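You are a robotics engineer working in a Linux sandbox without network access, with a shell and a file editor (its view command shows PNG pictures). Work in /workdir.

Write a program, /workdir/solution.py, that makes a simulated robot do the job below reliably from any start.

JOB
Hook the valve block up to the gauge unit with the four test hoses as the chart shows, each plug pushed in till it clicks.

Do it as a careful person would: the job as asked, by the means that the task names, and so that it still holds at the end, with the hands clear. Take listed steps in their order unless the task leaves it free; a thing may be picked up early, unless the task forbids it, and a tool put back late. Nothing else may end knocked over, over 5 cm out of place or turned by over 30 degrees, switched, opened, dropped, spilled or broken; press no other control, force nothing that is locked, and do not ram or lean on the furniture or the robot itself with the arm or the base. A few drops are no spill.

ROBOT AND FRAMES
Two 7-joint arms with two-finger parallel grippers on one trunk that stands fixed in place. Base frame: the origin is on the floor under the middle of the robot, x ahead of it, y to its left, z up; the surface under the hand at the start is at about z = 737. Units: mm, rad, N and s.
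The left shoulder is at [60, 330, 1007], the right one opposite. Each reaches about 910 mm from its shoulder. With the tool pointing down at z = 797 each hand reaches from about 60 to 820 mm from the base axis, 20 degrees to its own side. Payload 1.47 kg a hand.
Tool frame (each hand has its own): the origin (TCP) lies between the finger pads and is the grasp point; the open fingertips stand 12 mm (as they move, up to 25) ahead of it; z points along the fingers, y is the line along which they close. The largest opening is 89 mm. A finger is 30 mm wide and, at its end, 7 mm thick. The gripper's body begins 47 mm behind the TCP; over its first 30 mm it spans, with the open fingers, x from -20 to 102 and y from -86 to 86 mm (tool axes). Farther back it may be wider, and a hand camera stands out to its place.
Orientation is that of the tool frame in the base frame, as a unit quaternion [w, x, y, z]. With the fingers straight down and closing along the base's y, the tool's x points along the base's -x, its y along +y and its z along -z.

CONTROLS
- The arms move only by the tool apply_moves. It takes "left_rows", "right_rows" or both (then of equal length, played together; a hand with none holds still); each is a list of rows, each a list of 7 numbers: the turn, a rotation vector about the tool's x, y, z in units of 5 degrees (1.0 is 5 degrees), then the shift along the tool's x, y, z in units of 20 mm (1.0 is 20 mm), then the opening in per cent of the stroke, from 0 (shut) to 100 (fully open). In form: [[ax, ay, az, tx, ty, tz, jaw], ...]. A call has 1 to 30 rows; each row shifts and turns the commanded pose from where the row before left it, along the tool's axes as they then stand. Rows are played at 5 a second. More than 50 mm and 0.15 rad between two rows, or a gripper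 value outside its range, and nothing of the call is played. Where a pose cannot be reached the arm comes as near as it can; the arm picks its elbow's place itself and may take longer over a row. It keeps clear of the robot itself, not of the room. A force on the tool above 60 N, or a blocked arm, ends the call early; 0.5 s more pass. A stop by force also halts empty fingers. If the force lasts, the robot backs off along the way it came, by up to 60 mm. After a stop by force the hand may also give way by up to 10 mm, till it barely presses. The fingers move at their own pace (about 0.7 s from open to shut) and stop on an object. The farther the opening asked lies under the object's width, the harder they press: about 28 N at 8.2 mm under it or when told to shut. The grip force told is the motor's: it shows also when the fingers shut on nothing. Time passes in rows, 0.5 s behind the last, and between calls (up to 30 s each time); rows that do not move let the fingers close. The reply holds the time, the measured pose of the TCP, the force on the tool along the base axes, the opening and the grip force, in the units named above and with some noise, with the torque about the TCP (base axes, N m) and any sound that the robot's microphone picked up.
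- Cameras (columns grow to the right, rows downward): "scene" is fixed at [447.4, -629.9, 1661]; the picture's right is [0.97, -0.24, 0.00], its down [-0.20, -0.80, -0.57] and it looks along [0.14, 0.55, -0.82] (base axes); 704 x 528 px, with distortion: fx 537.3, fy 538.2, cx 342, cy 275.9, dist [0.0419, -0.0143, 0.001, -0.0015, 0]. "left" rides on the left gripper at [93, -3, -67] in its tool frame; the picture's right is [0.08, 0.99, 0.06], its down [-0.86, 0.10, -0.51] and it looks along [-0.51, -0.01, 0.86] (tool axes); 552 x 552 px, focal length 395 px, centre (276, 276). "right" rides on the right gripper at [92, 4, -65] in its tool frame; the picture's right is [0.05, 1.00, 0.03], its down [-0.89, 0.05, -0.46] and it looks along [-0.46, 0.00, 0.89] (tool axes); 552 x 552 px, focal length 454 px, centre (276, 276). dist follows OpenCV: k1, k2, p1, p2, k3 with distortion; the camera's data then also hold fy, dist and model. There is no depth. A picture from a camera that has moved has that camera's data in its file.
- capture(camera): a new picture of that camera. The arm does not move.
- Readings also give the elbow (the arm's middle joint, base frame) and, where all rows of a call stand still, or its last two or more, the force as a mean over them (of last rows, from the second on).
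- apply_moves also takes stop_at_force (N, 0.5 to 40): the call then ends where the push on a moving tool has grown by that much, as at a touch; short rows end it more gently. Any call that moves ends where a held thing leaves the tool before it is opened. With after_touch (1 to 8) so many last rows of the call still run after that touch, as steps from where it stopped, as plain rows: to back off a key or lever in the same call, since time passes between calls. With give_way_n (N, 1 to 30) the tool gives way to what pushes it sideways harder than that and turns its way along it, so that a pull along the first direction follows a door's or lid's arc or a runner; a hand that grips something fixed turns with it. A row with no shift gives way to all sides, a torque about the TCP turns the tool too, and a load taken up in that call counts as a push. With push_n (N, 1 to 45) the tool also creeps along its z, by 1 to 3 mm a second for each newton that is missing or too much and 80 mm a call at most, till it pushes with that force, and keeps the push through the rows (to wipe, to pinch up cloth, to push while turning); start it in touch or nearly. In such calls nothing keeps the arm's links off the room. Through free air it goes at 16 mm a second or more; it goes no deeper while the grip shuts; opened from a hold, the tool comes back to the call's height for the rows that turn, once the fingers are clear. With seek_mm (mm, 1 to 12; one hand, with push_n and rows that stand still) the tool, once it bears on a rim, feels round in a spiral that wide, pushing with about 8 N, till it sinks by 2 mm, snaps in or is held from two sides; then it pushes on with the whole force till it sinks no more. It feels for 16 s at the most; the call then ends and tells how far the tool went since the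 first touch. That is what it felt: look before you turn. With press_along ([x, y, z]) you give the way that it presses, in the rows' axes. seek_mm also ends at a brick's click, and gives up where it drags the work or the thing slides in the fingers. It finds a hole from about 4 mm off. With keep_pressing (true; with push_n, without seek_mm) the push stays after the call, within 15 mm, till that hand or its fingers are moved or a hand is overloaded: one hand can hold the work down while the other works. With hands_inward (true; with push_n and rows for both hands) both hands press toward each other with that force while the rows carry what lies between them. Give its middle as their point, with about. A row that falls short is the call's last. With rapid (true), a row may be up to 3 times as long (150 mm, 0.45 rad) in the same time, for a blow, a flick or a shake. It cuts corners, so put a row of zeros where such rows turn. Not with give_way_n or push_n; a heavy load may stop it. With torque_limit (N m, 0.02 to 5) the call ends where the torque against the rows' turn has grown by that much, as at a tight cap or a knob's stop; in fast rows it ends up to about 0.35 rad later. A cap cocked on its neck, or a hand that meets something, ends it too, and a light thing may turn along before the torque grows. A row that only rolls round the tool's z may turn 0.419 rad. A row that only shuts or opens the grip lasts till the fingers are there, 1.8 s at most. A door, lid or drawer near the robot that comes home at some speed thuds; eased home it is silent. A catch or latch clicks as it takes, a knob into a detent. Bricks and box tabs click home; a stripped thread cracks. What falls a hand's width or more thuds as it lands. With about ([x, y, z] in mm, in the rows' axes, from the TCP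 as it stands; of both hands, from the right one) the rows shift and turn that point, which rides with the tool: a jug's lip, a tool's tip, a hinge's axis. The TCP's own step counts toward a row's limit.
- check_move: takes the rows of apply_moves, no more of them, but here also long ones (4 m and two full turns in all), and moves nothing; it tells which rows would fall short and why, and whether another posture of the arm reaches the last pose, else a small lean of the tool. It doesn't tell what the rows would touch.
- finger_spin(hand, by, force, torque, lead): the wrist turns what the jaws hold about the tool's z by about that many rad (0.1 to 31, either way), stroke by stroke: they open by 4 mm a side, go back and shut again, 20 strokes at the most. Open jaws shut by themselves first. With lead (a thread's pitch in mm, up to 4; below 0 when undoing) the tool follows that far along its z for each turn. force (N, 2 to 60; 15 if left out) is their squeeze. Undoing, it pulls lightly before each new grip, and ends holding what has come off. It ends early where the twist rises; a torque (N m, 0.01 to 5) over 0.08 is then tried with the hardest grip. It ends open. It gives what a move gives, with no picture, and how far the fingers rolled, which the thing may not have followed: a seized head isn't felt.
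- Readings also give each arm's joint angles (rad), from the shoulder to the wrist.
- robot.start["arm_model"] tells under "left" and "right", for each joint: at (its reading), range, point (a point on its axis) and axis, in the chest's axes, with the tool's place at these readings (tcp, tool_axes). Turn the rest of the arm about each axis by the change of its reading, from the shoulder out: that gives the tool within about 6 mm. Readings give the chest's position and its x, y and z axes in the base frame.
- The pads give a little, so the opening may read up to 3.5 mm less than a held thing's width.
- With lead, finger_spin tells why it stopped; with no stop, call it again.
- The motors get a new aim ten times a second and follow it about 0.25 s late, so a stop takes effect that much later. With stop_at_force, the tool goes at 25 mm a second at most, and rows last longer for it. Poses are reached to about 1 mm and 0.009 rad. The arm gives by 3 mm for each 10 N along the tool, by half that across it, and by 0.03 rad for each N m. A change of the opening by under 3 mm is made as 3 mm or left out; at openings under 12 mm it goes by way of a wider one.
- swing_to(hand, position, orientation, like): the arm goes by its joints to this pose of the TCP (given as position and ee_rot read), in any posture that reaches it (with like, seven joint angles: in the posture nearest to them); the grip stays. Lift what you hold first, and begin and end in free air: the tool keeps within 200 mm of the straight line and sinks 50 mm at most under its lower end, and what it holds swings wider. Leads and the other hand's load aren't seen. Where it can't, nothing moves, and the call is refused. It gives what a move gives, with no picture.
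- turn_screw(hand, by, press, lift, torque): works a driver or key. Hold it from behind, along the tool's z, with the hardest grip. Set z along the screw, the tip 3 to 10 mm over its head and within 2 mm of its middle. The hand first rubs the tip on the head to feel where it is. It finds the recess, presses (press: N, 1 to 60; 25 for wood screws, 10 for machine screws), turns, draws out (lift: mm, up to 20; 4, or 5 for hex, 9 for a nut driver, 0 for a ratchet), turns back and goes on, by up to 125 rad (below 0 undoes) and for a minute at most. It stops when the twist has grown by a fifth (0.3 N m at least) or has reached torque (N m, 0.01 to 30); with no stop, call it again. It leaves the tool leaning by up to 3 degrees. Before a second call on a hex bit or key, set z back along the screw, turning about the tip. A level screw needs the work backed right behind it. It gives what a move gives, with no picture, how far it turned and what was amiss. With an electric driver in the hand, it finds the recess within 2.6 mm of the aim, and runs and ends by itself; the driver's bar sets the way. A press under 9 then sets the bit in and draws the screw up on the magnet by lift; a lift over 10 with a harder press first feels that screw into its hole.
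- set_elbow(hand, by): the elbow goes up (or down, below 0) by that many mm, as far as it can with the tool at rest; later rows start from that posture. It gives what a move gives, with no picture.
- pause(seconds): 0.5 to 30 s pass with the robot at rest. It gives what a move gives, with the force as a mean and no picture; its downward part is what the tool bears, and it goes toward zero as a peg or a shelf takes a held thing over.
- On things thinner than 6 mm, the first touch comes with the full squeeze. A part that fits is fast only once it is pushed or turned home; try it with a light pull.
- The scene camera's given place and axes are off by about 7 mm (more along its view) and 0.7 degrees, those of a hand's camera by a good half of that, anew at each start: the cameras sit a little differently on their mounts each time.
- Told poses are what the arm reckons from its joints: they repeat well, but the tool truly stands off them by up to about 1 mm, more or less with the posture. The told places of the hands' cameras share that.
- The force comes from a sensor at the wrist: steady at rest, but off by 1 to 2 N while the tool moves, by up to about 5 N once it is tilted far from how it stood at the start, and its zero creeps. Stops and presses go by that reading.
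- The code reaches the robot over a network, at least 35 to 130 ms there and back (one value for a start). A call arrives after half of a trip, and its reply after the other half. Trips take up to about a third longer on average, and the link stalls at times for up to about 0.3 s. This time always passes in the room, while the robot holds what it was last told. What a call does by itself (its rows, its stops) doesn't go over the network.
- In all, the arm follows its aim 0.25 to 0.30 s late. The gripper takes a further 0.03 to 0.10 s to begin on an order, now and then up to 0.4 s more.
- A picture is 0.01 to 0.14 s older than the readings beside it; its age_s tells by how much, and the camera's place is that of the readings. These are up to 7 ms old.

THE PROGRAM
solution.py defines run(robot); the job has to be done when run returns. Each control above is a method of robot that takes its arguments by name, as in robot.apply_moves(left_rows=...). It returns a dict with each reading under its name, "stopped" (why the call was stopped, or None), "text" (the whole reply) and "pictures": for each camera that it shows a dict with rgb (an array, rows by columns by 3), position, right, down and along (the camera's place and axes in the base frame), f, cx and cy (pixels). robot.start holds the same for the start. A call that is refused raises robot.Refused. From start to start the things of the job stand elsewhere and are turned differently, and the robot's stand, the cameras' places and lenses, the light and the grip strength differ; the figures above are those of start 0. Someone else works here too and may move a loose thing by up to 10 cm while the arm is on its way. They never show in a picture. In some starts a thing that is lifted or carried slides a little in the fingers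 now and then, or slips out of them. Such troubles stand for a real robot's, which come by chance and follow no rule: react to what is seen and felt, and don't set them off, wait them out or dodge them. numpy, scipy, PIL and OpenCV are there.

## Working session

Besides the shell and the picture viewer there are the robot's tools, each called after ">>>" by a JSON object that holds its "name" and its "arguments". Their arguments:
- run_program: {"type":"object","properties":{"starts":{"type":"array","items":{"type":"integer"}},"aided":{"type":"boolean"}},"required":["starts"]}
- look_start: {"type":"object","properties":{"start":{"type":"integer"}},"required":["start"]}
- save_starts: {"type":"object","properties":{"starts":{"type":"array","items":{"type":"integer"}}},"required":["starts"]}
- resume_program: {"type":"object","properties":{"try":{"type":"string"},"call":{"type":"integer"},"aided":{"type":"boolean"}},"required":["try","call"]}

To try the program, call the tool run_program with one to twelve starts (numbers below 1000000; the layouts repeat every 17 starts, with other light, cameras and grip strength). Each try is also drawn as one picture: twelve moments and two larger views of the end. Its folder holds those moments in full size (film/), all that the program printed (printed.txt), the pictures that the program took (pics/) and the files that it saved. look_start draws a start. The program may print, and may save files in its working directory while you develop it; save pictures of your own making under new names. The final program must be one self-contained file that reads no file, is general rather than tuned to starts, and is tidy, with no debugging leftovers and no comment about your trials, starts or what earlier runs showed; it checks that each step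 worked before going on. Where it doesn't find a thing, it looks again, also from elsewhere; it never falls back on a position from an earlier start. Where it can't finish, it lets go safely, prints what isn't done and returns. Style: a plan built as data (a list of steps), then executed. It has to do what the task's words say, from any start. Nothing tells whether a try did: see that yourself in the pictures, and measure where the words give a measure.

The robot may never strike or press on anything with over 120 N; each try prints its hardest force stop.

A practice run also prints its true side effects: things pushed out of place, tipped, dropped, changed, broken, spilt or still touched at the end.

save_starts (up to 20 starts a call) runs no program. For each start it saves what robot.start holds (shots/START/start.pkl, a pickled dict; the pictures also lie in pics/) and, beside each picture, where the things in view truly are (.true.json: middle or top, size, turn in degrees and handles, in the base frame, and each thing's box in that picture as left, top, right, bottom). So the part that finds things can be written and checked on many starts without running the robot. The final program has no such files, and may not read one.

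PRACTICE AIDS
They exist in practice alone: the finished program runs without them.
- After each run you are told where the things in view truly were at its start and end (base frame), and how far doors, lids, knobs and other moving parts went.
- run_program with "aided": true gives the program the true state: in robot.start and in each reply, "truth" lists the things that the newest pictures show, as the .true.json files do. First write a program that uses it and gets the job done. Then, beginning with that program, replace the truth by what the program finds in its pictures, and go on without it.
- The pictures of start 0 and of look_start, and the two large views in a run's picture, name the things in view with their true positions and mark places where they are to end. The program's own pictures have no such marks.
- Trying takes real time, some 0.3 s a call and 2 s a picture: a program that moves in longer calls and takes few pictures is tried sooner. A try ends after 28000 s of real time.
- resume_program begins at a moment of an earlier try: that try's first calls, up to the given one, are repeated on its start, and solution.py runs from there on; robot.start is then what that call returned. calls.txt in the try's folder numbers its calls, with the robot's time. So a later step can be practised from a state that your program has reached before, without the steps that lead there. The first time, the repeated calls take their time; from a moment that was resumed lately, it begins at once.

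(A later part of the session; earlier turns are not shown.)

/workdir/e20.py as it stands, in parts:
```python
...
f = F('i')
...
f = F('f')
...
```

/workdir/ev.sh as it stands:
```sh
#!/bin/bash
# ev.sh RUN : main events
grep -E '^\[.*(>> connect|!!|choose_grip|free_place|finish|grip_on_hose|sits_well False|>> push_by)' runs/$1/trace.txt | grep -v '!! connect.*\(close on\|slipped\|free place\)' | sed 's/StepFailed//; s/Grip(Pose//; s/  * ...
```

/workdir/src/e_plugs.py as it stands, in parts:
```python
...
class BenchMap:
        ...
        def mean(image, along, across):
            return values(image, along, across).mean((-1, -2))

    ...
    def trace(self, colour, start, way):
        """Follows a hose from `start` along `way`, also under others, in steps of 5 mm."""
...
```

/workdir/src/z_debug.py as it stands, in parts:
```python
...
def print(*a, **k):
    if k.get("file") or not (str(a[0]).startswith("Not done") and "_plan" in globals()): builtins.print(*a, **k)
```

```bash
cd /workdir && grep -n "passed its limit\|blocked" runs/038_start170/trace.txt | cut -c1-330; ./ev.sh 038_start170 | head -50; ls runs/037_start170/pics | head -3; ls runs/037_start170/pics | wc -l
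```

```text
423:  322 t547 apply r n1 [667.5, -213.3, 801.2] F[-0.6, 0.5, -1.0] w14.7 e1144 q[ 2.5 -1.  -2.   1.6 -1.   1.  -2.6] stopped in row 1 (right hand): the force on the tool passed its limit at 60 N (the readings are from after the
453:  347 t572 apply r n3 [706.6, -199.1, 799.1] F[-7.2, 1.0, 3.2] w7.2 e1110 q[ 2.7 -1.1 -2.1  1.3 -1.   1.2 -2.7] stopped in row 3 (right hand): the force on the tool passed its limit at 65 N (the readings are from after the
[42] == choose_grip ([629.8 136.5 761.5] [117.8 0. 0. ]) w23 b0 RELAY c45)
[62] == free_place Pose([411.3 13.9 761.6] [90. 0. 0.])
[82] >> connect (# red valve block 0)
[89] == choose_grip ([581.9 50.4 763.5] [126.5 9. 0. ]) w28 b0 DIRECT c0)
[94] !! insert ('it slipped out of the fingers')
[97] >> connect (# red valve block 0)
[102] == choose_grip ([590.5 69.4 763.5] [108.9 9. 0. ]) w28 b0 DIRECT c0)
[126] >> connect (# white valve block 2)
[132] == choose_grip ([405.3 15.5 763.4] [77.4 9. 0. ]) w28 b0 DIRECT c0)
[157] >> connect (# blue valve block 3)
[163] == choose_grip ([379.4 191.8 763.5] [89.3 9. 0. ]) w28 b0 DIRECT c0)
[188] >> connect (# green valve block 1)
[194] == choose_grip ([528.9 101.6 763.4] [82.1 9. 0. ]) w28 b0 DIRECT c0)
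[223] >> connect (# white gauge unit 0)
[228] == choose_grip ([ 575.6 -164.7 761.7] [-30.3 0. 0. ]) w18 b108 RELAY c107)
[232] == free_place Pose([ 442.8 -162.3 761.7] [-30.3 0. 0. ])
[244] == choose_grip ([ 534.9 -203.4 763.5] [-31.8 9. 0. ]) w28 b0 DIRECT c0)
[280] >> connect (# red gauge unit 1)
[286] == choose_grip ([ 621.2 -334.6 763.4] [-71.9 9. 0. ]) w28 b0 DIRECT c0)
[331] shoulder
[362] >> finish (# right gauge unit 1 Plug(red [ 733.7 -193.9 781.2] ax[100. 8. 0.] s0.99))
[371] shoulder
[391] >> connect (# blue gauge unit 3)
[397] == choose_grip ([ 519.4 -269.9 763.4] [-80. 9. 0.]) w28 b0 DIRECT c0)
[434] >> connect (# green gauge unit 2)
[440] == choose_grip ([ 448.2 -347.3 763.4] [-141.5 9. 0. ]) w28 b0 DIRECT c0)
000_left.json
000_left.png
000_right.json
144
```

View /workdir/runs/037_start170/film.png

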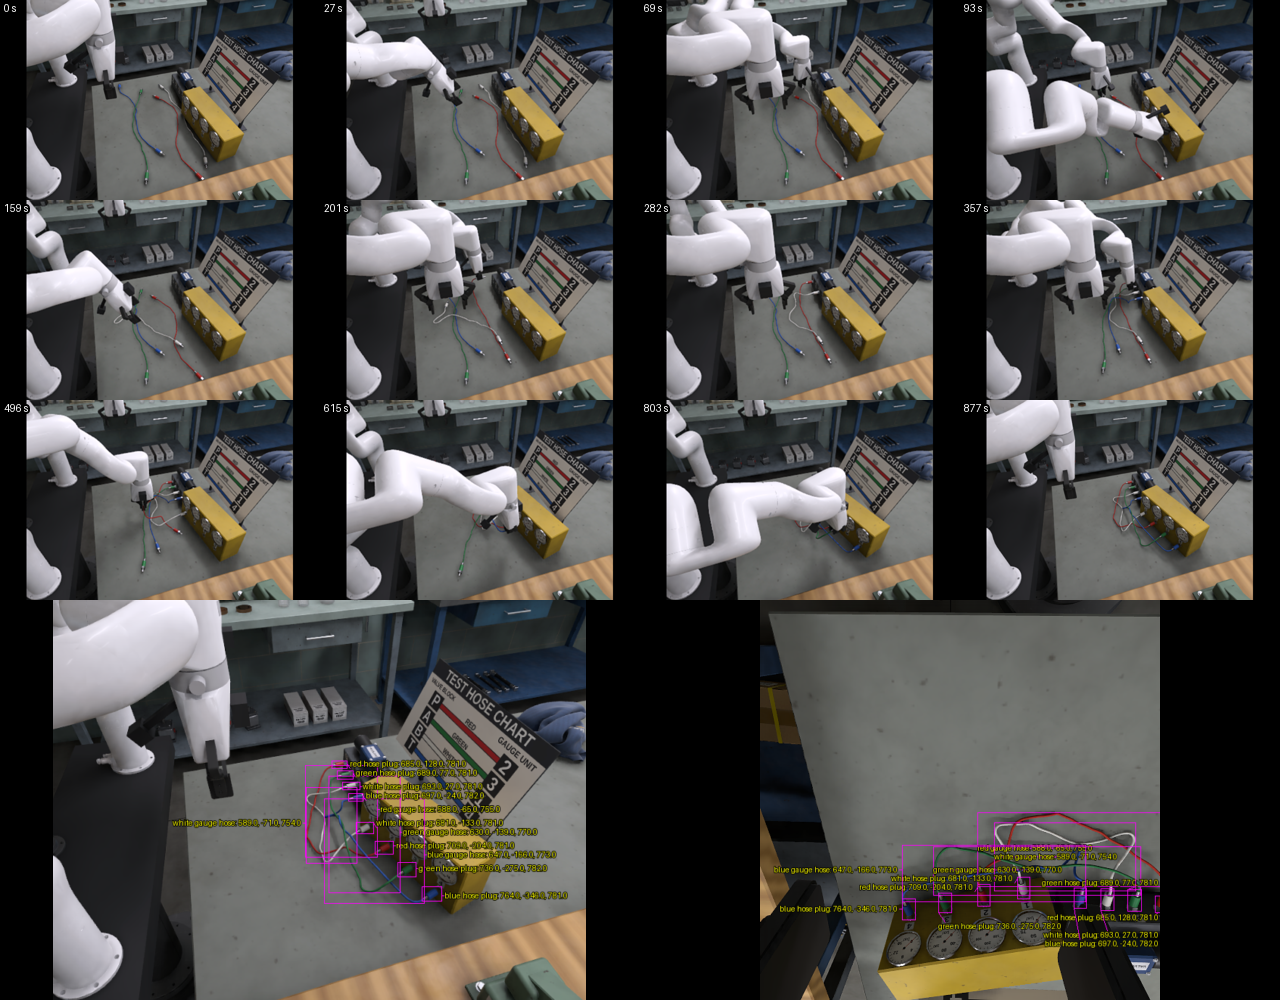

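```bash
cd /workdir && awk '$1+0>=296 && $1+0<=350 || /^\[(29[6-9]|3[0-4][0-9])\]/' runs/038_start170/trace.txt | grep -v check | sed 's/ q\[[^]]*\]//; s/the force on the tool passed its limit/LIMIT/; s/(the readings are from after the stop)//; s/; the commanded pose is now the measured one//' | cut -c1-260
```

```text
  296 t518 apply l n18 [764.3, -150.8, 960.3] F[0.0, 0.9, 0.1] w0.0 e1106
  297 t520 set_e l n0 [764.0, -151.2, 961.1] F[0.1, 0.6, 0.6] w0.0 e1051
  298 t521 apply l n3 [763.9, -150.3, 924.2] F[-0.2, 0.8, 0.3] w0.0 e1039
  299 t523 apply l n10 [764.0, -151.4, 912.0] F[0.2, 0.6, 0.6] w0.0 e1031 stopped in row 8 (left hand): the force on the tool changed by as much as was asked; the commanded pose now li
  300 t525 apply l n3 [763.4, -150.6, 911.5] F[5.7, -1.6, 20.0] w0.0 e1031
  301 t526 apply l n1 [762.9, -150.4, 911.3] F[8.1, -2.8, 24.8] w0.0 e1032
  302 t527 pause l n0 [762.7, -150.0, 910.8] F[7.4, -0.9, 40.5] w0.0 e1032
  303 pic right
[303] == in_hand Plug(red [-4.3 -0.3 20.3] ax[-100.   -1.    9.] s0.79)
[303] == sighted Panel([ 712.8 -242.4  780.9] y12.2 s1.057)
[303] == sits_well True
  304 t529 apply r n4 [660.2, -214.2, 800.7] F[-3.1, -0.6, -1.8] w14.7 e1146 O[762.7, -149.9, 910.8][7.2, -0.7, 40.7]
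  305 t530 apply r n1 [661.3, -213.9, 800.4] F[-11.2, -3.5, -0.6] w14.7 e1146 O[762.7, -149.9, 910.8][8.1, -0.8, 40.2]
  306 t531 apply r n1 [662.4, -213.7, 800.0] F[-14.2, -3.6, -0.3] w14.7 e1146 O[762.7, -149.9, 910.8][7.7, -1.3, 40.3]
  307 t533 apply r n1 [662.7, -213.8, 800.2] F[-0.2, 0.3, -0.1] w14.7 e1146 O[762.7, -149.9, 910.8][7.3, -1.0, 40.9]
[307] == push (-2.15 11.48)
  308 t534 apply r n3 [652.4, -216.0, 815.8] F[-0.4, 0.3, -0.5] w14.7 e1154 O[762.7, -149.9, 910.8][7.4, -1.2, 40.8]
  309 pic right
[309] == in_hand Plug(red [-4.5  0.2 20.2] ax[-100.   -1.    9.] s0.79)
[309] == sighted Panel([ 712.8 -242.3  780.9] y12.2 s1.057)
[309] == sits_well True
  310 t536 apply r n3 [662.3, -213.8, 801.6] F[-0.5, 0.7, -0.1] w14.7 e1144 O[762.7, -149.9, 910.8][7.3, -1.2, 40.7]
  311 t537 apply r n1 [661.8, -214.3, 802.1] F[-0.4, 0.2, -0.7] w14.7 e1144 O[762.7, -149.9, 910.8][7.3, -1.2, 40.5]
  312 t538 apply r n1 [664.5, -214.0, 802.6] F[-0.5, 0.3, -0.8] w14.7 e1143 O[762.7, -149.9, 910.8][7.6, -1.1, 40.7]
  313 t538 apply r n1 [665.5, -213.6, 802.2] F[-5.8, -0.8, 0.4] w14.7 e1142 O[762.7, -149.9, 910.8][8.2, -1.3, 40.4]
  314 t539 apply r n1 [665.6, -213.6, 802.2] F[-14.7, -3.8, 3.1] w14.7 e1141 O[762.7, -149.9, 910.8][8.2, -1.3, 40.2]
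  315 t540 apply r n1 [665.6, -213.5, 802.2] F[-2.4, 0.0, 0.4] w14.7 e1141 O[762.7, -149.9, 910.8][7.5, -1.1, 40.6]
[315] == push (1.22 14.82)
  316 t542 apply r n3 [652.0, -215.9, 816.8] F[-0.2, 0.4, -0.9] w14.7 e1157 O[762.7, -149.9, 910.8][7.4, -1.0, 40.7]
  317 pic right
[317] == in_hand Plug(red [-4.6 -0.4 20.5] ax[-100.   -1.    9.] s0.79)
[317] == sighted Panel([ 712.8 -242.4  780.9] y12.2 s1.057)
[317] == sits_well True
  318 t544 apply r n4 [660.5, -213.7, 800.5] F[-4.3, -1.1, -0.6] w14.7 e1146 O[762.7, -149.9, 910.8][7.5, -0.9, 40.2]
  319 t544 apply r n1 [660.5, -213.7, 800.5] F[-5.4, -1.0, -0.7] w14.7 e1146 O[762.7, -149.9, 910.8][7.9, -1.5, 40.5]
  320 t545 apply r n1 [661.8, -213.6, 800.0] F[-8.3, -0.7, -1.1] w14.7 e1146 O[762.7, -149.9, 910.8][7.6, -1.0, 40.5]
  321 t546 apply r n1 [662.5, -213.1, 799.6] F[-13.4, -3.2, -1.1] w14.7 e1146 O[762.7, -149.9, 910.8][7.6, -0.9, 40.4]
  322 t547 apply r n1 [667.5, -213.3, 801.2] F[-0.6, 0.5, -1.0] w14.7 e1144 stopped in row 1 (right hand): LIMIT at 60 N (the readings are from after the
  323 t548 apply r n1 [668.4, -213.0, 801.1] F[-4.9, -0.7, -0.4] w14.7 e1143
  324 t549 apply r n1 [671.2, -211.8, 801.1] F[-5.2, 0.4, 0.0] w14.7 e1141
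  325 t550 apply r n1 [673.8, -210.9, 801.1] F[-8.1, -0.9, 2.0] w14.7 e1140
  326 t551 apply r n1 [675.7, -210.2, 801.4] F[-6.9, -1.5, 0.3] w14.7 e1138
  327 t552 apply r n1 [678.5, -209.2, 801.5] F[-7.4, -0.8, 0.8] w14.7 e1137
  328 t553 apply r n1 [680.6, -208.9, 801.9] F[-7.5, -0.1, -0.1] w14.7 e1135
  329 t554 apply r n1 [683.5, -208.2, 801.8] F[-7.9, -0.9, 0.2] w14.7 e1133 O[765.1, -149.0, 910.7][1.7, 0.4, 3.6]
  330 t554 apply r n1 [683.7, -208.2, 801.8] F[-0.8, 0.5, -0.5] w14.7 e1133
[330] == push (17.45 2.42)
  331 pic right
[331] == in_hand Plug(red [-4.5 -0.4 20.8] ax[-99.  -1.  14.] s0.75)
[331] == enter_port Plug(red [ 690.3 -207.2  781.6] ax[98. 21. -4.] s0.75)
[331] >> push_by_shoulder (# right Panel([ 712.9 -242.4  781.2] y12.2 s1.057) Pose([ 657.8 -214.3  802.1] [12.2  6.1  0. ]))
  332 t556 apply r n3 [683.8, -208.0, 801.8] F[0.2, 0.4, 1.7] w20.3 e1133
  333 t558 apply r n4 [657.8, -214.3, 801.4] F[-0.2, 0.4, -0.5] w20.3 e1146 O[765.0, -149.0, 910.7][0.7, 1.4, 3.8]
  334 t559 apply r n3 [657.7, -214.3, 801.5] F[-0.1, 0.5, -0.6] w7.2 e1146 O[765.0, -149.0, 910.7][0.8, 1.3, 3.8]
  335 t560 apply r n1 [661.0, -214.0, 801.6] F[-0.4, 0.5, -0.4] w7.2 e1144 O[765.0, -149.0, 910.7][0.6, 1.3, 3.8]
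  336 t561 apply r n1 [662.0, -213.2, 800.8] F[-4.1, -0.4, -0.8] w7.2 e1143 O[765.0, -149.0, 910.7][1.0, 1.3, 3.8]
  337 t562 apply r n1 [663.4, -212.4, 799.5] F[-6.5, -1.1, -1.2] w7.2 e1141 O[765.0, -149.0, 910.7][1.2, 1.2, 3.7]
  338 t563 apply r n1 [666.0, -211.9, 799.6] F[-7.3, -1.0, -1.2] w7.2 e1139 O[765.2, -148.9, 910.7][1.5, 1.0, 3.6]
  339 t564 apply r n1 [669.1, -211.1, 799.1] F[-7.8, -1.0, -0.7] w7.2 e1137 O[765.1, -148.9, 910.7][1.8, 0.8, 4.0]
  340 t565 apply r n1 [671.3, -210.6, 799.9] F[-7.6, -0.8, -1.2] w7.2 e1136 O[765.1, -148.9, 910.7][1.2, 1.4, 3.9]
  341 t566 apply r n1 [674.5, -209.4, 800.1] F[-7.3, -0.6, -1.0] w7.2 e1134 O[765.2, -148.9, 910.7][1.7, 1.3, 3.9]
  342 t567 apply r n1 [674.6, -209.2, 799.3] F[-3.5, -0.4, 0.6] w7.2 e1134 O[765.2, -148.9, 910.7][1.5, 1.0, 3.9]
[342] == push (20.14 7.15)
  343 t568 apply r n1 [664.3, -212.0, 799.4] F[-0.1, 0.7, -0.4] w7.2 e1139 O[765.1, -148.9, 910.7][0.8, 1.6, 4.1]
  344 t569 apply r n3 [684.1, -206.5, 800.2] F[0.5, 2.1, -0.6] w7.7 e1130 O[764.5, -149.6, 910.7][1.0, 0.7, 4.1]
  345 t570 apply r n1 [684.5, -206.4, 799.2] F[-1.2, 1.5, -0.2] w7.7 e1129 O[764.4, -149.6, 910.7][0.6, 1.1, 4.1]
  346 t571 apply r n1 [673.3, -209.1, 799.3] F[0.1, 1.1, -0.5] w7.2 e1135 O[764.4, -149.6, 910.7][1.3, 1.1, 4.1]
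  347 t572 apply r n3 [706.6, -199.1, 799.1] F[-7.2, 1.0, 3.2] w7.2 e1110 stopped in row 3 (right hand): LIMIT at 65 N (the readings are from after the
  348 t573 apply r n1 [706.7, -198.9, 799.0] F[-8.7, 0.1, 3.9] w7.2 e1109
  349 t575 apply r n3 [706.3, -198.8, 799.1] F[-0.6, 0.5, -0.5] w28.5 e1109 O[763.2, -150.5, 910.7][-0.7, 0.7, 3.9]
  350 t577 apply r n3 [693.2, -202.7, 817.0] F[-0.4, 0.4, -0.6] w28.5 e1126
```

```bash
cd /workdir && cat dev.py | head -40; python3 - <<'E'
import pickle,cv2,numpy as np
L=pickle.load(open('runs/038_start170/log.pkl','rb'))
ims=[cv2.imdecode(e['pic']['rgb'],1)[...,::-1] for e in L['log'] if e['n'] in (303,317,331)]
cv2.imwrite('/tmp/a.png',np.hstack(ims))
E
awk '{printf "%s:%s:%s ", $1,$2,substr($4,1,3)}' runs/037_start170/calls.txt | tr ' ' '\n' | grep -n "pau\|swi" | tr '\n' ' '
```

```text
import numpy as np,cv2,pickle,json
from scipy.spatial.transform import Rotation as Rot
np.set_printoptions(suppress=True,precision=2,linewidth=170)
def camR(p):
    M=np.array([p['right'],p['down'],p['along']],float).T
    u,_,v=np.linalg.svd(M); return u@v
def proj(p,X):
    c=(np.asarray(X,float)-p['position'])@camR(p)
    x=c[...,0]/c[...,2];y=c[...,1]/c[...,2]
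    if 'dist' in p:
        k1,k2,p1,p2,k3=p['dist'];r=x*x+y*y;g=1+k1*r+k2*r*r+k3*r**3
        x,y=x*g+2*p1*x*y+p2*(r+2*x*x),y*g+p1*(r+2*y*y)+2*p2*x*y
    uv=np.stack([x*p['f']+p['cx'],y*p.get('fy',p['f'])+p['cy']],-1)
    uv[c[...,2]<=0]=-1e4
    return uv
def ray(p,uv):
    d=camR(p)@np.array([(uv[0]-p['cx'])/p['f'],(uv[1]-p['cy'])/p['f'],1]);return d/np.linalg.norm(d)
def tri(obs):
    A=np.zeros((3,3));b=np.zeros(3)
    for p,uv in obs:
        d=ray(p,uv);M=np.eye(3)-np.outer(d,d);A+=M;b+=M@p['position']
    return np.linalg.solve(A,b)
def rect(p,o,u,v,ur,vr,res):
    a=np.arange(ur[0],ur[1],res);b=np.arange(vr[0],vr[1],res)
    X=np.asarray(o,float)+a[None,:,None]*np.asarray(u,float)+b[:,None,None]*np.asarray(v,float)
    uv=proj(p,X).astype(np.float32)
    return cv2.remap(p['rgb'],uv[...,0],uv[...,1],cv2.INTER_CUBIC)
def save(n,im): cv2.imwrite(f'/workdir/v/{n}.png',im[...,::-1] if im.ndim==3 else im)
def tile(ims,n):
    h=max(i.shape[0] for i in ims);w=max(i.shape[1] for i in ims)
    ims=[np.pad(i if i.ndim==3 else np.dstack([i]*3),((0,h-i.shape[0]),(0,w-i.shape[1]),(0,0))) for i in ims]
    while len(ims)%n: ims.append(ims[0]*0)
    return np.vstack([np.hstack(ims[i:i+n]) for i in range(0,len(ims),n)])
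def truth(i):
    T={}
    for c in ['scene','left','right']:
        for t in json.load(open(f'/workdir/shots/{i}/pics/000_{c}.true.json'))['things']:
            T[(t['name'],tuple(t.get('centre',[])))]=t
    return list(T.values())
def shot(i): return pickle.load(open(f'/workdir/shots/{i}/start.pkl','rb'))
35:35:55.3:swi 72:72:155.4:swi 85:85:180.1:swi 210:210:373.2:swi 233:233:416.1:pau 252:252:441.5:swi 271:271:472.2:swi 308:308:545.3:pau 343:343:587.4:swi 366:366:634.3:pau 391:391:666.9:swi 404:404:691.0:pau 431:431:728.0:swi 450:450:779.7:swi 471:471:820.8:pau 493:493:849.1:swi 500:500:863.1:swi 
```

View /tmp/a.png

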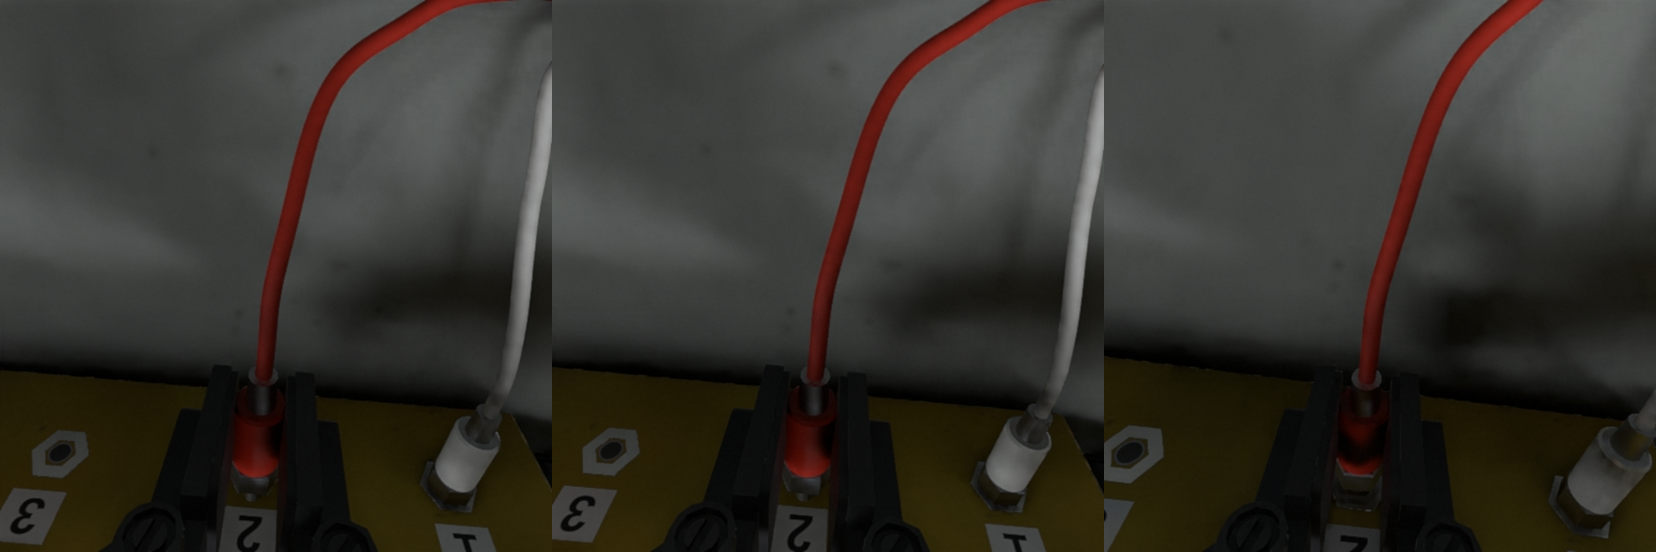

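```bash
cd /workdir && cat t_stats2.py; sed -n 1,138p src/a_geometry.py
```

```text
import sys,re,collections
for run in sys.argv[1:]:
    out=[]
    for l in open(f'runs/{run}/trace.txt'):
        m=re.search(r'>> connect \(# (\w)\w* (\w)',l)
        if m: out.append('| '+m[1]+m[2].upper())
        if '>> draw_out' in l: out.append('| DRAW')
        if '!! draw_out' in l: out.append('!'+l[-30:-3])
        if 'leant' in l: out.append('LEANT')
        m=re.search(r'== push \(?([-0-9.]+)',l)
        if m: out.append(f'{float(m[1]):.0f}')
        if 'heard: snap' in l: out.append('*')
        if '>> push_by' in l: out.append('S')
        if '>> lay_down' in l: out.append('L' if re.search(r' b(-16|0|8) ',l) else 'H')
        if '>> finish' in l: out.append('FIN')
        if '>> free_hose' in l: out.append('FREE')
        if '>> at_gauge_edge' in l: out.append('TILT')
        if 'sits_well False' in l: out.append('bad')
        if '!! connect' in l: out.append('!'+('slip' if 'slipped' in l else 'miss' if 'close on' in l else 'short' if 'short' in l else l[-30:-3]))
    print(run[-7:],' '.join(out).replace('* ','*'))
"""Connects the valve block to the gauge unit with the four test hoses, as the chart shows.

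The hand cameras find the ports, read the chart and find the plugs. From that a plan is
built as a list of steps and then executed. Lengths are in mm, angles in degrees.
"""
import contextlib
import functools
import itertools
from dataclasses import dataclass, replace

import cv2
import numpy as np
from scipy import ndimage
from scipy.optimize import least_squares, linear_sum_assignment
from scipy.spatial import cKDTree
from scipy.spatial.transform import Rotation

UP = np.array([0.0, 0.0, 1.0])
AHEAD = np.array([1.0, 0.0, 0.0])
LEFT = np.array([0.0, 1.0, 0.0])
COLOURS = ("red", "green", "blue", "white")
BLOCK, GAUGE = "valve block", "gauge unit"
OTHER = {BLOCK: GAUGE, GAUGE: BLOCK}
HAND_OF = {BLOCK: "left", GAUGE: "right"}
SIDE_OF = {"left": 1.0, "right": -1.0}

# Shapes of the things at scale 1; the scale itself is measured.
PORT_PITCH = {BLOCK: 48.0, GAUGE: 72.0}
PORT_HEIGHT = {BLOCK: 42.0, GAUGE: 43.0}
LABEL_RISE = {BLOCK: 22.2, GAUGE: 22.0}
LABEL_SIZE = (18.0, 16.0)
RING_FLATS = (18.0, 10.0)
PLUG_RADIUS = 7.0
SLEEVE, NUT, NIPPLE, FERRULE = 24.0, 10.0, 11.0, 10.0
TIP, TAIL = SLEEVE / 2 + NUT + NIPPLE, SLEEVE / 2 + FERRULE
HOSE_RADIUS, HOSE_LENGTH = 2.4, 510.0

STROKE = 88.7
# Nearer to the robot than this, a thing may hang over the bench's front edge.
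BENCH_FRONT = 255.0


class StepFailed(Exception):
    """A step did not have the effect that it was meant to have."""


# ---------------------------------------------------------------- geometry

def unit(v):
    return v / np.linalg.norm(v, axis=-1, keepdims=True)


def heading(yaw):
    return np.array([np.cos(np.radians(yaw)), np.sin(np.radians(yaw)), 0.0])


def yaw_of(v):
    return float(np.degrees(np.arctan2(v[1], v[0])))


def wrap(angle):
    return (angle + 180.0) % 360.0 - 180.0


def tool_axes(yaw, pitch=0.0, roll=0.0):
    """Tool facing `yaw` with its camera behind it; the fingers lean that way by `pitch`."""
    turn = Rotation.from_euler("ZXY", [yaw, roll, -pitch], degrees=True)
    return turn.as_matrix() @ np.diag([-1.0, 1.0, -1.0])


def angle_between(a, b):
    return float(np.degrees(Rotation.from_matrix(a.T @ b).magnitude()))


class View:
    """A hand camera's picture. `mount` holds the camera's measured turn and shift on its bracket."""

    def __init__(self, picture, mount=np.zeros(6)):
        self.rgb = np.ascontiguousarray(picture["rgb"])
        self.focal = float(picture["f"])
        self.middle = np.array([picture["cx"], picture["cy"]], float) - 0.5
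        told = np.array([picture["right"], picture["down"], picture["along"]], float).T
        self.told = np.array(picture["position"], float), Rotation.from_matrix(told).as_matrix()
        self.remount(mount)

    def remount(self, mount):
        self.origin = self.told[0] + self.told[1] @ mount[3:]
        self.axes = self.told[1] @ Rotation.from_rotvec(np.radians(mount[:3])).as_matrix()

    def project(self, points):
        local = (np.asarray(points, float) - self.origin) @ self.axes
        return local[..., :2] / np.maximum(local[..., 2:], 1.0) * self.focal + self.middle

    def shows(self, points, margin=0.0):
        pixels = self.project(points)
        size = np.array(self.rgb.shape[1::-1]) - 1
        return np.all((pixels >= margin) & (pixels <= size - margin), axis=-1)

    def ray(self, pixels):
        flat = (np.asarray(pixels, float) - self.middle) / self.focal
        return unit(np.concatenate([flat, np.ones_like(flat[..., :1])], -1) @ self.axes.T)

    def meet(self, pixels, point, normal):
        """Where the rays through the pixels meet a plane."""
        rays = self.ray(pixels)
        return self.origin + rays * (((point - self.origin) @ normal) / (rays @ normal))[..., None]

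    def sample(self, points, image=None):
        """The picture's values at a two-dimensional array of points in space."""
        return sample_pixels(self.rgb if image is None else image, self.project(points))


def sample_pixels(image, pixels):
    pixels = np.clip(pixels, -1e4, 1e4).astype(np.float32)
    return cv2.remap(image.astype(np.float32), pixels[..., 0], pixels[..., 1], cv2.INTER_LINEAR,
                     borderMode=cv2.BORDER_REPLICATE)


def flat_grid(half_width, half_height, step):
    columns, rows = (step * np.arange(-round(h / step), round(h / step) + 1) for h in (half_width, half_height))
    return np.meshgrid(columns, rows)


def plane_grid(middle, right, down, half_width, half_height, step):
    u, v = flat_grid(half_width, half_height, step)
    return middle + u[..., None] * right + v[..., None] * down


def peak_of(score):
    """Offset (columns, rows) of a map's highest point from its middle; None if it lies on the border."""
    row, column = np.unravel_index(np.argmax(score), score.shape)
    if not (0 < row < score.shape[0] - 1 and 0 < column < score.shape[1] - 1):
        return None
    lines = score[row, column - 1:column + 2], score[row - 1:row + 2, column]
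    fine = [0.5 * (a - c) / min(a - 2 * b + c, -1e-9) for a, b, c in lines]
    return np.array([column, row]) + fine - (np.array(score.shape[::-1]) - 1) / 2
```

```bash
cd /workdir && cat src/b_ports.py
```

```text
# ---------------------------------------------------------------- ports

@dataclass
class Panel:
    """The upright face of a unit with its row of four ports; `yaw` points into the face."""
    kind: str
    middle: np.ndarray
    yaw: float
    scale: float = 1.0

    @property
    def inward(self):
        return heading(self.yaw)

    @property
    def rightward(self):
        return heading(self.yaw - 90.0)

    @property
    def bench(self):
        return self.middle[2] - PORT_HEIGHT[self.kind] * self.scale

    def port(self, index):
        return self.middle + (index - 1.5) * PORT_PITCH[self.kind] * self.scale * self.rightward

    def label(self, index):
        return self.port(index) + LABEL_RISE[self.kind] * self.scale * UP

    def marks(self):
        """The four rings, then the four labels."""
        return np.array([self.port(i) for i in range(4)] + [self.label(i) for i in range(4)])

    def patch(self, middle, half_width, half_height, step):
        return plane_grid(middle, self.rightward * self.scale, -UP * self.scale, half_width, half_height, step)


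def ring_depth(u, v):
    """How far a point of the face lies inside a port's hexagonal ring."""
    reach = np.maximum(np.abs(v), 0.866 * np.abs(u) + 0.5 * np.abs(v))
    return np.minimum(RING_FLATS[0] / 2 - reach, reach - RING_FLATS[1] / 2)


def label_depth(u, v):
    return np.minimum(LABEL_SIZE[0] / 2 - np.abs(u), LABEL_SIZE[1] / 2 - np.abs(v))


def face_brightness(view):
    """Rings and labels stand out in blue from both the dark and the yellow paint."""
    return np.sqrt(view.rgb[..., 2].astype(np.float32) + 4.0)


def is_yellow(rgb):
    return rgb[..., 0] + rgb[..., 1] > 3.4 * rgb[..., 2]


def port_candidates(view):
    """Places that look like a ring under a label, as (score, pixel, distance ahead, kind)."""
    u, v = flat_grid(16, 23, 1.0)
    v = v - 11
    label = np.clip(label_depth(u, v + 22) + 0.5, 0, 1) - 0.45 * (label_depth(1.6 * u, v + 22) > 2)
    pattern = cv2.GaussianBlur((label + 0.8 * np.clip(ring_depth(u, v) + 0.5, 0, 1)).astype(np.float32), (0, 0), 0.7)
    bright, found = face_brightness(view), []
    for distance in np.geomspace(200, 560, 14):
        middle = view.origin + distance * AHEAD - 0.65 * distance * UP
        grid = plane_grid(middle, -LEFT, -UP, 0.95 * distance, 0.45 * distance, 1.0)
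        score = cv2.matchTemplate(view.sample(grid, bright), pattern, cv2.TM_CCOEFF_NORMED)
        for row, column in np.argwhere((score > 0.55) & (score == ndimage.maximum_filter(score, 21))):
            point = grid[row + 34, column + 16]
            if view.shows(point, 6):
                paint = view.sample(plane_grid(point - 17 * UP, LEFT, UP, 12, 4, 2.0))
                kind = GAUGE if is_yellow(np.median(paint, axis=(0, 1))) else BLOCK
                found.append((score[row, column], view.project(point), distance, kind))
    kept = []
    for candidate in sorted(found, key=lambda c: -c[0]):
        if all(np.linalg.norm(candidate[1] - other[1]) > 18 for other in kept):
            kept.append(candidate)
    return kept


def measure_marks(view, panel, reach=4.0):
    """Pixels of the rings and labels that are seen within `reach` of where `panel` expects them."""
    step, bright, seen = 0.25, face_brightness(view), {}
    u, v = flat_grid(13, 11.5, step)
    depths = ring_depth(u, v), label_depth(u, v)
    for number, point in enumerate(panel.marks()):
        if not view.shows(panel.patch(point, 11, 11, 11)).all():
            continue
        depth = depths[number // 4]
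        edges = (depth * np.exp(-0.5 * (depth / 0.7) ** 2)).astype(np.float32)
        band = np.abs(depth) < 1.8
        edges[band] -= edges[band].mean()
        edges[~band] = 0
        patch = view.sample(panel.patch(point, 13 + reach, 11.5 + reach, step), bright)
        shift = peak_of(cv2.matchTemplate(patch - patch.mean(), edges, cv2.TM_CCORR))
        if shift is None:
            continue
        point = point + (shift[0] * panel.rightward - shift[1] * UP) * step * panel.scale
        values = view.sample(panel.patch(point, 13, 11.5, step), bright)[band]
        if values.std() > 0 and np.corrcoef(values, np.tanh(depth[band] / 0.7))[0, 1] > 0.72:
            seen[number] = view.project(point)
    return seen


def mark_errors(view, panel, seen):
    return view.project(panel.marks()[list(seen)]) - np.array(list(seen.values()))


def fit_panel(panel, sightings, trust=(300.0, 300.0, 30.0)):
    """Places a panel by (view, marks) pairs; `trust` is how far off it may be in place, height and yaw."""
    def placed(x):
        return replace(panel, middle=panel.middle + x[:3], yaw=panel.yaw + x[3])

    def errors(x):
        misses = [mark_errors(view, placed(x), seen).ravel() for view, seen in sightings if seen]
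        return np.concatenate(misses + [0.4 * x / [trust[0], *trust]])

    start = least_squares(errors, np.zeros(4)).x
    return placed(least_squares(errors, start, loss="soft_l1", f_scale=0.6).x)


def track_panel(view, panel, reach=9.0, trust=(300.0, 300.0, 30.0)):
    """Refits a panel that stands about where it is expected; returns it with the marks that agree."""
    seen = {}
    for window in (reach, 4.0, 2.0):
        seen = measure_marks(view, panel, window)
        if len(seen) < 2:
            return panel, {}
        panel = fit_panel(panel, [(view, seen)], trust)
    misses = np.linalg.norm(mark_errors(view, panel, seen), axis=1)
    return panel, {number: pixel for (number, pixel), miss in zip(seen.items(), misses) if miss < 3.0}


def sighted(view, panel):
    """The panel nudged to where a close view shows it, which takes out what the arm's readings are off by."""
    return fit_panel(panel, [(view, measure_marks(view, panel, 4.0))], (0.6, 0.6, 0.1))


def find_panel(view, kind, scale=1.0):
    """Searches a picture for the four ports of a unit."""
    candidates = sorted([c for c in port_candidates(view) if c[3] == kind][:7], key=lambda c: -c[1][0])
    best, most = None, 6
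    for a, b in itertools.combinations(candidates, 2):
        distance = (a[2] + b[2]) / 2 * scale
        ends = view.meet([a[1], b[1]], view.origin + distance * AHEAD, AHEAD)
        steps = (ends[0, 1] - ends[1, 1]) / (PORT_PITCH[kind] * scale)
        if not 2.3 < steps < 3.7 or abs(ends[0, 2] - ends[1, 2]) > 0.35 * (ends[0, 1] - ends[1, 1]):
            continue
        guess = fit_panel(Panel(kind, ends.mean(0), 0.0, scale), [(view, {0: a[1], 3: b[1]})])
        guess, seen = track_panel(view, guess, 5.0)
        if len(seen) > most:
            best, most = guess, len(seen)
    return best


def panel_by_labels(view, panel, reach=135.0):
    """Searches for the gauge unit's four labels, light on yellow, about where it last stood."""
    paper = ~is_yellow(view.rgb.astype(np.float32))
    u, v = (x.ravel()[[0, 1, 2, 3, 5, 6, 7, 8]] for x in flat_grid(1, 1, 1.0))
    shifts = plane_grid(np.zeros(3), AHEAD, LEFT, reach, reach, 2.5).reshape(-1, 1, 3)
    found = []
    for turn in np.arange(-30.0, 30.1, 2.0):
        turned = replace(panel, yaw=panel.yaw + turn)
        border = panel.scale * (np.outer(u, turned.rightward) + np.outer(v, UP))
        inside, outside = (view.sample(shifts + (turned.marks()[4:, None] + size * border).reshape(-1, 3), paper)
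                           for size in (6.0, 11.0))
        score = (inside - outside).mean(-1)
        found.append((score.max(), replace(turned, middle=panel.middle + shifts[np.argmax(score), 0])))
    score, panel = max(found, key=lambda pair: pair[0])
    return panel if score > 0.8 else None


def calibrate(panel, sightings):
    """Solves for the panel, its scale and the camera's seat on its bracket from several views."""
    def placed(x):
        return replace(panel, middle=panel.middle + x[6:9], yaw=panel.yaw + x[9], scale=x[10])

    def errors(x):
        for view, _ in sightings:
            view.remount(x[:6])
        misses = [mark_errors(view, placed(x), seen).ravel() for view, seen in sightings]
        return np.concatenate(misses + [x[:3] / 0.5, x[3:6] / 5.0])

    start = least_squares(errors, np.r_[np.zeros(10), panel.scale]).x
    solved = least_squares(errors, start, loss="soft_l1").x
    return placed(solved), solved[:6], float(np.sqrt(np.mean(errors(solved) ** 2)))
```

```bash
cd /workdir && python3 t_stats2.py $(cd runs; ls -d 035_* 036_* 038_*) | cut -c1-260
```

```text
tart101 H | DRAW | bV *14 | rV *14 | wV L FREE TILT *16 | gV *14 | rG *14 | gG *14 | bG *14 | wG bad L *15
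tart116 | DRAW FREE TILT L | wV *14 | bV *14 | gV *14 | rV *14 | rG 2 3 *15 | wG L 2 *14 | gG 2 2 *15 | bG *15
start36 | DRAW FREE L | wV L *14 | bV *14 | rV *13 | gV *14 | wG bad L *12 | rG *12 | gG *11 | bG *14
start38 | gV *12 | bV *13 | wV *14 | rV *14 | wG *15 | rG L *15 | bG *15 | gG *14
start40 | bV *12 | wV *13 | gV *15 | rV L *14 | wG L *11 | rG *13 | gG bad L *12 | bG *11
start42 | DRAW FREE L | bV *12 | wV *13 | gV *13 | rV *14 | wG *13 | rG *14 | bG *14 | gG *12
start43 | gV *15 | bV *15 | wV L *14 | rV *14 | wG *13 | rG *14 | gG *16 | bG *15
start45 | DRAW FREE L | wV L *14 | bV *13 | gV *14 | rV *14 | wG *14 | rG *13 | gG *12 | bG *13
start47 | bV *13 | rV FREE TILT *13 | gV *12 | wV L *12 | wG H *13 | rG *14 | bG *14 | gG 2 *13
start49 | DRAW FREE L | wV !slip | wV L *14 | bV *15 | rV *15 | gV *15 | wG 0 10 S *10 | rG *15 | gG 0 3 *14 | bG *14
start51 | DRAW FREE TILT L ! has not come into the open | DRAW FREE L | rV *12 | bV *15 | gV H !slip | gV L bad L bad L *13 | wV *14 | rG *14 | bG 3 16 S *12 | gG !miss | gG H *17 | wG L FREE !he hose holds the plug back | wG H 1 bad L *13
start52 | DRAW FREE L | bV H *12 | rV *13 | wV bad L *14 | gV !slip | gV !slip | gV *13 | wG L *15 | rG L *15 | gG *15 | bG *14
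tart118 H | DRAW | bV *15 | rV *15 | wV L *15 | gV *15 | wG L *14 | rG *14 | gG !slip | gG *13 | bG L *13
tart133 | DRAW FREE TILT L | wV *14 | bV *13 | gV *13 | rV *13 | rG *16 | wG ! no free place for the plug | wG L L *15 | gG *14 | bG *15
start31 | DRAW FREE TILT L | wV *14 | bV *12 | gV *14 | rV *13 | wG L L L 3 *14 | rG *12 | gG 2 *15 | bG *15
start51 | DRAW FREE TILT L | rV bad L *13 | gV *13 | wV *15 | bV *15 | wG H 11 S *11 | rG 2 2 *15 | bG *19 | gG !t of the right hand's reach | gG *16
start64 | bV *15 | rV FREE TILT *13 | gV *14 | wV L *14 | wG L L *14 | rG bad L *14 | bG *13 | gG *12
start68 | DRAW FREE TILT L | rV *15 | wV *13 | bV *14 | gV *13 | wG H *14 | rG !slip | rG H *14 | bG *14 | gG !t of the right hand's reach | gG *15
start69 | DRAW FREE L | bV H H *15 | rV !miss | rV L *15 | wV L L *15 | gV *15 | wG L 3 *14 | rG *14 | gG *12 | bG *13
start85 | DRAW FREE TILT L | rV *13 | wV *15 | bV *14 | gV *13 | wG *14 | rG !miss | rG L 3 11 S *10 | bG *14 | gG *14
tart170 | DRAW FREE TILT L | rV !slip | rV *15 | wV *15 | bV *15 | gV *14 | wG H *14 | rG -2 1 17 S 20 FIN S *11 | bG *14 | gG *14
tart177 | DRAW | bV *15 | wV *14 | gV *15 | rV *14 | rG H *14 | gG *13 | wG L *13 | bG *13
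```

```bash
cd /workdir && cat > t_push.py <<'E'
import sys,re,numpy as np
np.set_printoptions(suppress=True,precision=1,linewidth=200)
def pushes(run):
    rows=[];yaw=None;key=None;n=0
    for l in open(f'runs/{run}/trace.txt'):
        m=re.search(r'>> connect \(# (\w)\w* (\w)',l)
        if m: key=m[1]+m[2].upper(); n=0
        m=re.search(r'== sighted Panel\(.*\] y([-0-9.]+)',l)
        if m: yaw=np.radians(float(m[1])); rows=[]
        m=re.match(r'\s+(\d+) t\d+ apply (\w) n(\d+) (\[.*?\]) F(\[.*?\])',l)
        if m and yaw is not None: rows.append((int(m[1]),int(m[3]),np.array(eval(m[4])),np.array(eval(m[5])),'snap' in l,'limit' in l))
        m=re.search(r'== push \(?([-0-9.]+)',l)
        if m and yaw is not None:
            R=np.array([[np.cos(yaw),np.sin(yaw),0],[-np.sin(yaw),np.cos(yaw),0],[0,0,1]])
            P=np.array([R@r[2] for r in rows[:-1]]);F=np.array([R@r[3] for r in rows[:-1]])
            P[:,0]+=float(m[1])-P[-1,0]
            yield key,n,rows[0][0],P,F,any(r[4] for r in rows),any(r[5] for r in rows)
            n+=1;yaw=None
if __name__=='__main__':
    import collections
    S=collections.defaultdict(list)
    for run in sys.argv[1:]:
        for key,n,call,P,F,ok,lim in pushes(run):
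            free=np.where(-F[:,0]<2.0)[0]; i0=free[free<np.argmax(-F[:,0]>=2.0)]
            i0=i0[-1] if len(i0) else 0
            if n==0 and ok: S[key[1]].append(np.r_[P[-2,1:]-P[i0,1:],P[i0+1,0],F[i0+1],P[-1,0]])
            if not ok or n or lim:
                print(run[-7:],key,n,call,'OK' if ok else '--','LIM' if lim else '',' '.join(f'{p[0]:.1f}:({-f[0]:.0f},{f[1]:.0f},{f[2]:.0f})' for p,f in list(zip(P,F))[i0:i0+5]),'dz',round(P[-1,2]-P[i0,2],1),'dy',round(P[-1,1]-P[i0,1],1))
    for k,v in S.items(): print(k,len(v),np.mean(v,0),np.std(v,0))
E
python3 t_push.py $(cd runs; ls -d 035_* 036_* 038_*) | cut -c1-170
```

```text
tart116 rG 0 253 --  2.0:(1,-1,1) 2.1:(10,-3,4) 2.4:(13,-2,2) dz 0.2 dy 0.1
tart116 rG 1 261 --  0.2:(-0,-0,0) 2.2:(3,-1,-1) 2.6:(9,-1,1) 2.7:(14,-2,3) dz -1.0 dy 0.2
tart116 rG 2 269 OK  0.3:(-0,0,0) 2.5:(3,-1,1) 3.7:(9,-2,3) 4.8:(10,-2,2) 7.6:(10,-1,1) dz 1.9 dy -0.8
tart116 wG 0 331 --  1.7:(2,-0,-0) 1.7:(10,-2,4) 2.0:(15,-4,3) dz 0.2 dy 0.3
tart116 wG 1 339 OK  1.8:(1,1,-2) 2.9:(4,-0,-2) 6.8:(4,-0,-2) 8.8:(5,-0,-2) 9.3:(10,-1,0) dz -0.7 dy -0.2
tart116 gG 0 383 --  0.4:(-0,0,-0) 1.2:(3,-0,0) 1.5:(8,-0,1) 1.9:(14,-1,2) dz -1.1 dy -0.1
tart116 gG 1 392 --  1.4:(1,0,-1) 1.6:(11,-1,1) 1.8:(15,-1,3) dz -0.2 dy -0.1
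tart116 gG 2 400 OK  -0.4:(-0,0,-0) 1.9:(4,-0,-0) 2.2:(11,-3,4) 2.4:(17,-3,4) 7.8:(8,-0,2) dz 2.2 dy -0.7
start47 gG 0 366 --  0.1:(-1,-0,-0) 1.5:(2,0,0) 1.6:(11,-1,4) dz -0.6 dy 0.1
start47 gG 1 374 OK  0.1:(-0,-0,-0) 1.5:(2,-0,-1) 3.0:(4,1,-1) 5.2:(6,-0,0) 6.3:(9,-0,1) dz -1.2 dy 0.2
start49 wG 0 239 --  -1.9:(3,1,0) -1.2:(5,-2,-0) -0.5:(9,-2,0) 0.4:(15,-2,1) dz -1.3 dy 0.5
start49 wG 1 246 --  0.4:(1,0,-1) 1.8:(5,-1,1) 1.9:(9,-1,2) 3.5:(12,-1,2) 3.6:(18,-3,2) dz 2.4 dy 0.6
start49 gG 0 353 --  -2.9:(0,0,-1) -1.0:(3,0,1) -0.1:(9,-1,1) 0.4:(13,-0,-0) dz -0.6 dy 0.7
start49 gG 1 361 --  0.8:(0,1,1) 0.9:(5,-1,1) 1.2:(7,0,0) 1.9:(10,0,-1) 2.5:(21,-2,6) dz 0.3 dy 0.4
start49 gG 2 371 OK  2.9:(1,0,-0) 4.8:(3,0,-0) 5.8:(9,-1,2) 8.2:(12,-0,2) 9.4:(16,-2,3) dz 1.7 dy -0.5
start51 bG 0 475 --  2.7:(0,-0,0) 2.9:(7,1,4) 3.0:(15,1,5) dz 0.2 dy -0.4
start51 bG 1 484 --  -0.5:(0,-0,1) 0.5:(4,-0,1) 2.0:(7,-0,-0) 2.0:(13,0,3) 2.7:(20,0,4) dz -1.9 dy -0.5
start51 wG 0 654 --  0.8:(-0,-1,1) 1.4:(5,-1,2) 1.5:(13,-2,4) dz -0.3 dy -0.3
start51 wG 1 696 OK  0.4:(0,-1,1) 2.0:(2,-1,-0) 3.9:(4,-1,0) 6.0:(6,-1,1) 8.1:(10,-1,2) dz -0.9 dy -0.7
start31 wG 0 307 --  2.4:(0,0,0) 2.6:(5,-1,2) 3.0:(16,-5,4) dz 0.1 dy -0.1
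start31 wG 1 316 OK  0.3:(-0,0,0) 2.3:(3,-1,-1) 4.5:(4,1,-3) 7.7:(4,0,-1) 9.0:(8,-1,-1) dz -0.4 dy 0.3
start31 gG 0 401 --  0.1:(-0,0,0) 2.1:(2,1,-1) 2.1:(11,-0,2) 2.2:(16,-0,3) dz -0.5 dy -0.0
start31 gG 1 410 OK  -0.5:(0,0,-0) 1.2:(2,0,-1) 2.1:(8,-1,-0) 5.9:(4,1,0) 7.6:(9,-1,-0) dz 1.0 dy -0.1
start51 wG 0 265 --  2.3:(2,-0,-0) 4.4:(5,-0,1) 6.8:(4,-1,-0) 8.1:(9,-1,2) 8.3:(16,-1,2) dz 0.4 dy -0.4
start51 rG 0 324 --  0.6:(0,-0,1) 1.9:(6,-0,4) 2.0:(11,-1,7) dz 0.3 dy -0.3
start51 rG 1 331 --  0.2:(1,-0,0) 2.0:(2,-1,-1) 2.0:(9,-2,1) 2.0:(18,-2,4) dz -1.2 dy -1.3
start51 rG 2 339 OK  -0.9:(0,-0,0) 1.1:(4,-1,2) 1.2:(11,-1,3) 1.3:(17,-1,3) 6.3:(8,-1,-1) dz 2.3 dy -1.2
start69 wG 0 324 --  2.6:(0,-1,-0) 2.4:(5,-1,0) 2.8:(10,-1,1) 2.9:(15,-1,2) dz -2.5 dy 1.1
start69 wG 1 334 OK  0.4:(0,-0,-0) 2.3:(3,-1,-1) 4.8:(3,-1,-2) 6.6:(4,-1,-1) 8.3:(7,-2,-1) dz -1.6 dy -0.2
start85 rG 0 305 --  -2.6:(1,0,-0) 0.0:(2,-0,1) 2.4:(3,0,0) 2.4:(11,-1,2) 2.6:(20,-1,5) dz 0.3 dy 0.6
start85 rG 1 314 --  2.9:(2,-0,-1) 3.2:(9,-1,1) 3.2:(19,-2,3) 3.2:(25,-2,3) 9.2:(14,-0,-2) dz 0.6 dy 0.0
tart170 rG 0 304 --  -4.4:(3,0,-2) -3.3:(12,-1,-1) -2.1:(15,-1,-0) dz -0.7 dy 0.0
tart170 rG 1 310 --  0.1:(0,0,-1) 1.1:(6,0,0) 1.2:(15,-1,3) dz -0.4 dy 0.2
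tart170 rG 2 318 -- LIM -6.2:(4,-0,-1) -6.2:(5,0,-1) -4.9:(8,1,-1) -4.1:(14,-0,-1) 0.7:(0,1,-1) dz 1.3 dy 0.5
V 88 [ 0.1  0.4  3.6 -3.5  0.5  0.3 13.9] [0.5 0.8 1.3 1.  1.  1.1 0.9]
G 73 [-0.1  0.3  3.4 -3.8 -0.3 -0.2 13.8] [0.5 0.8 1.7 1.3 1.  1.1 1.3]
```

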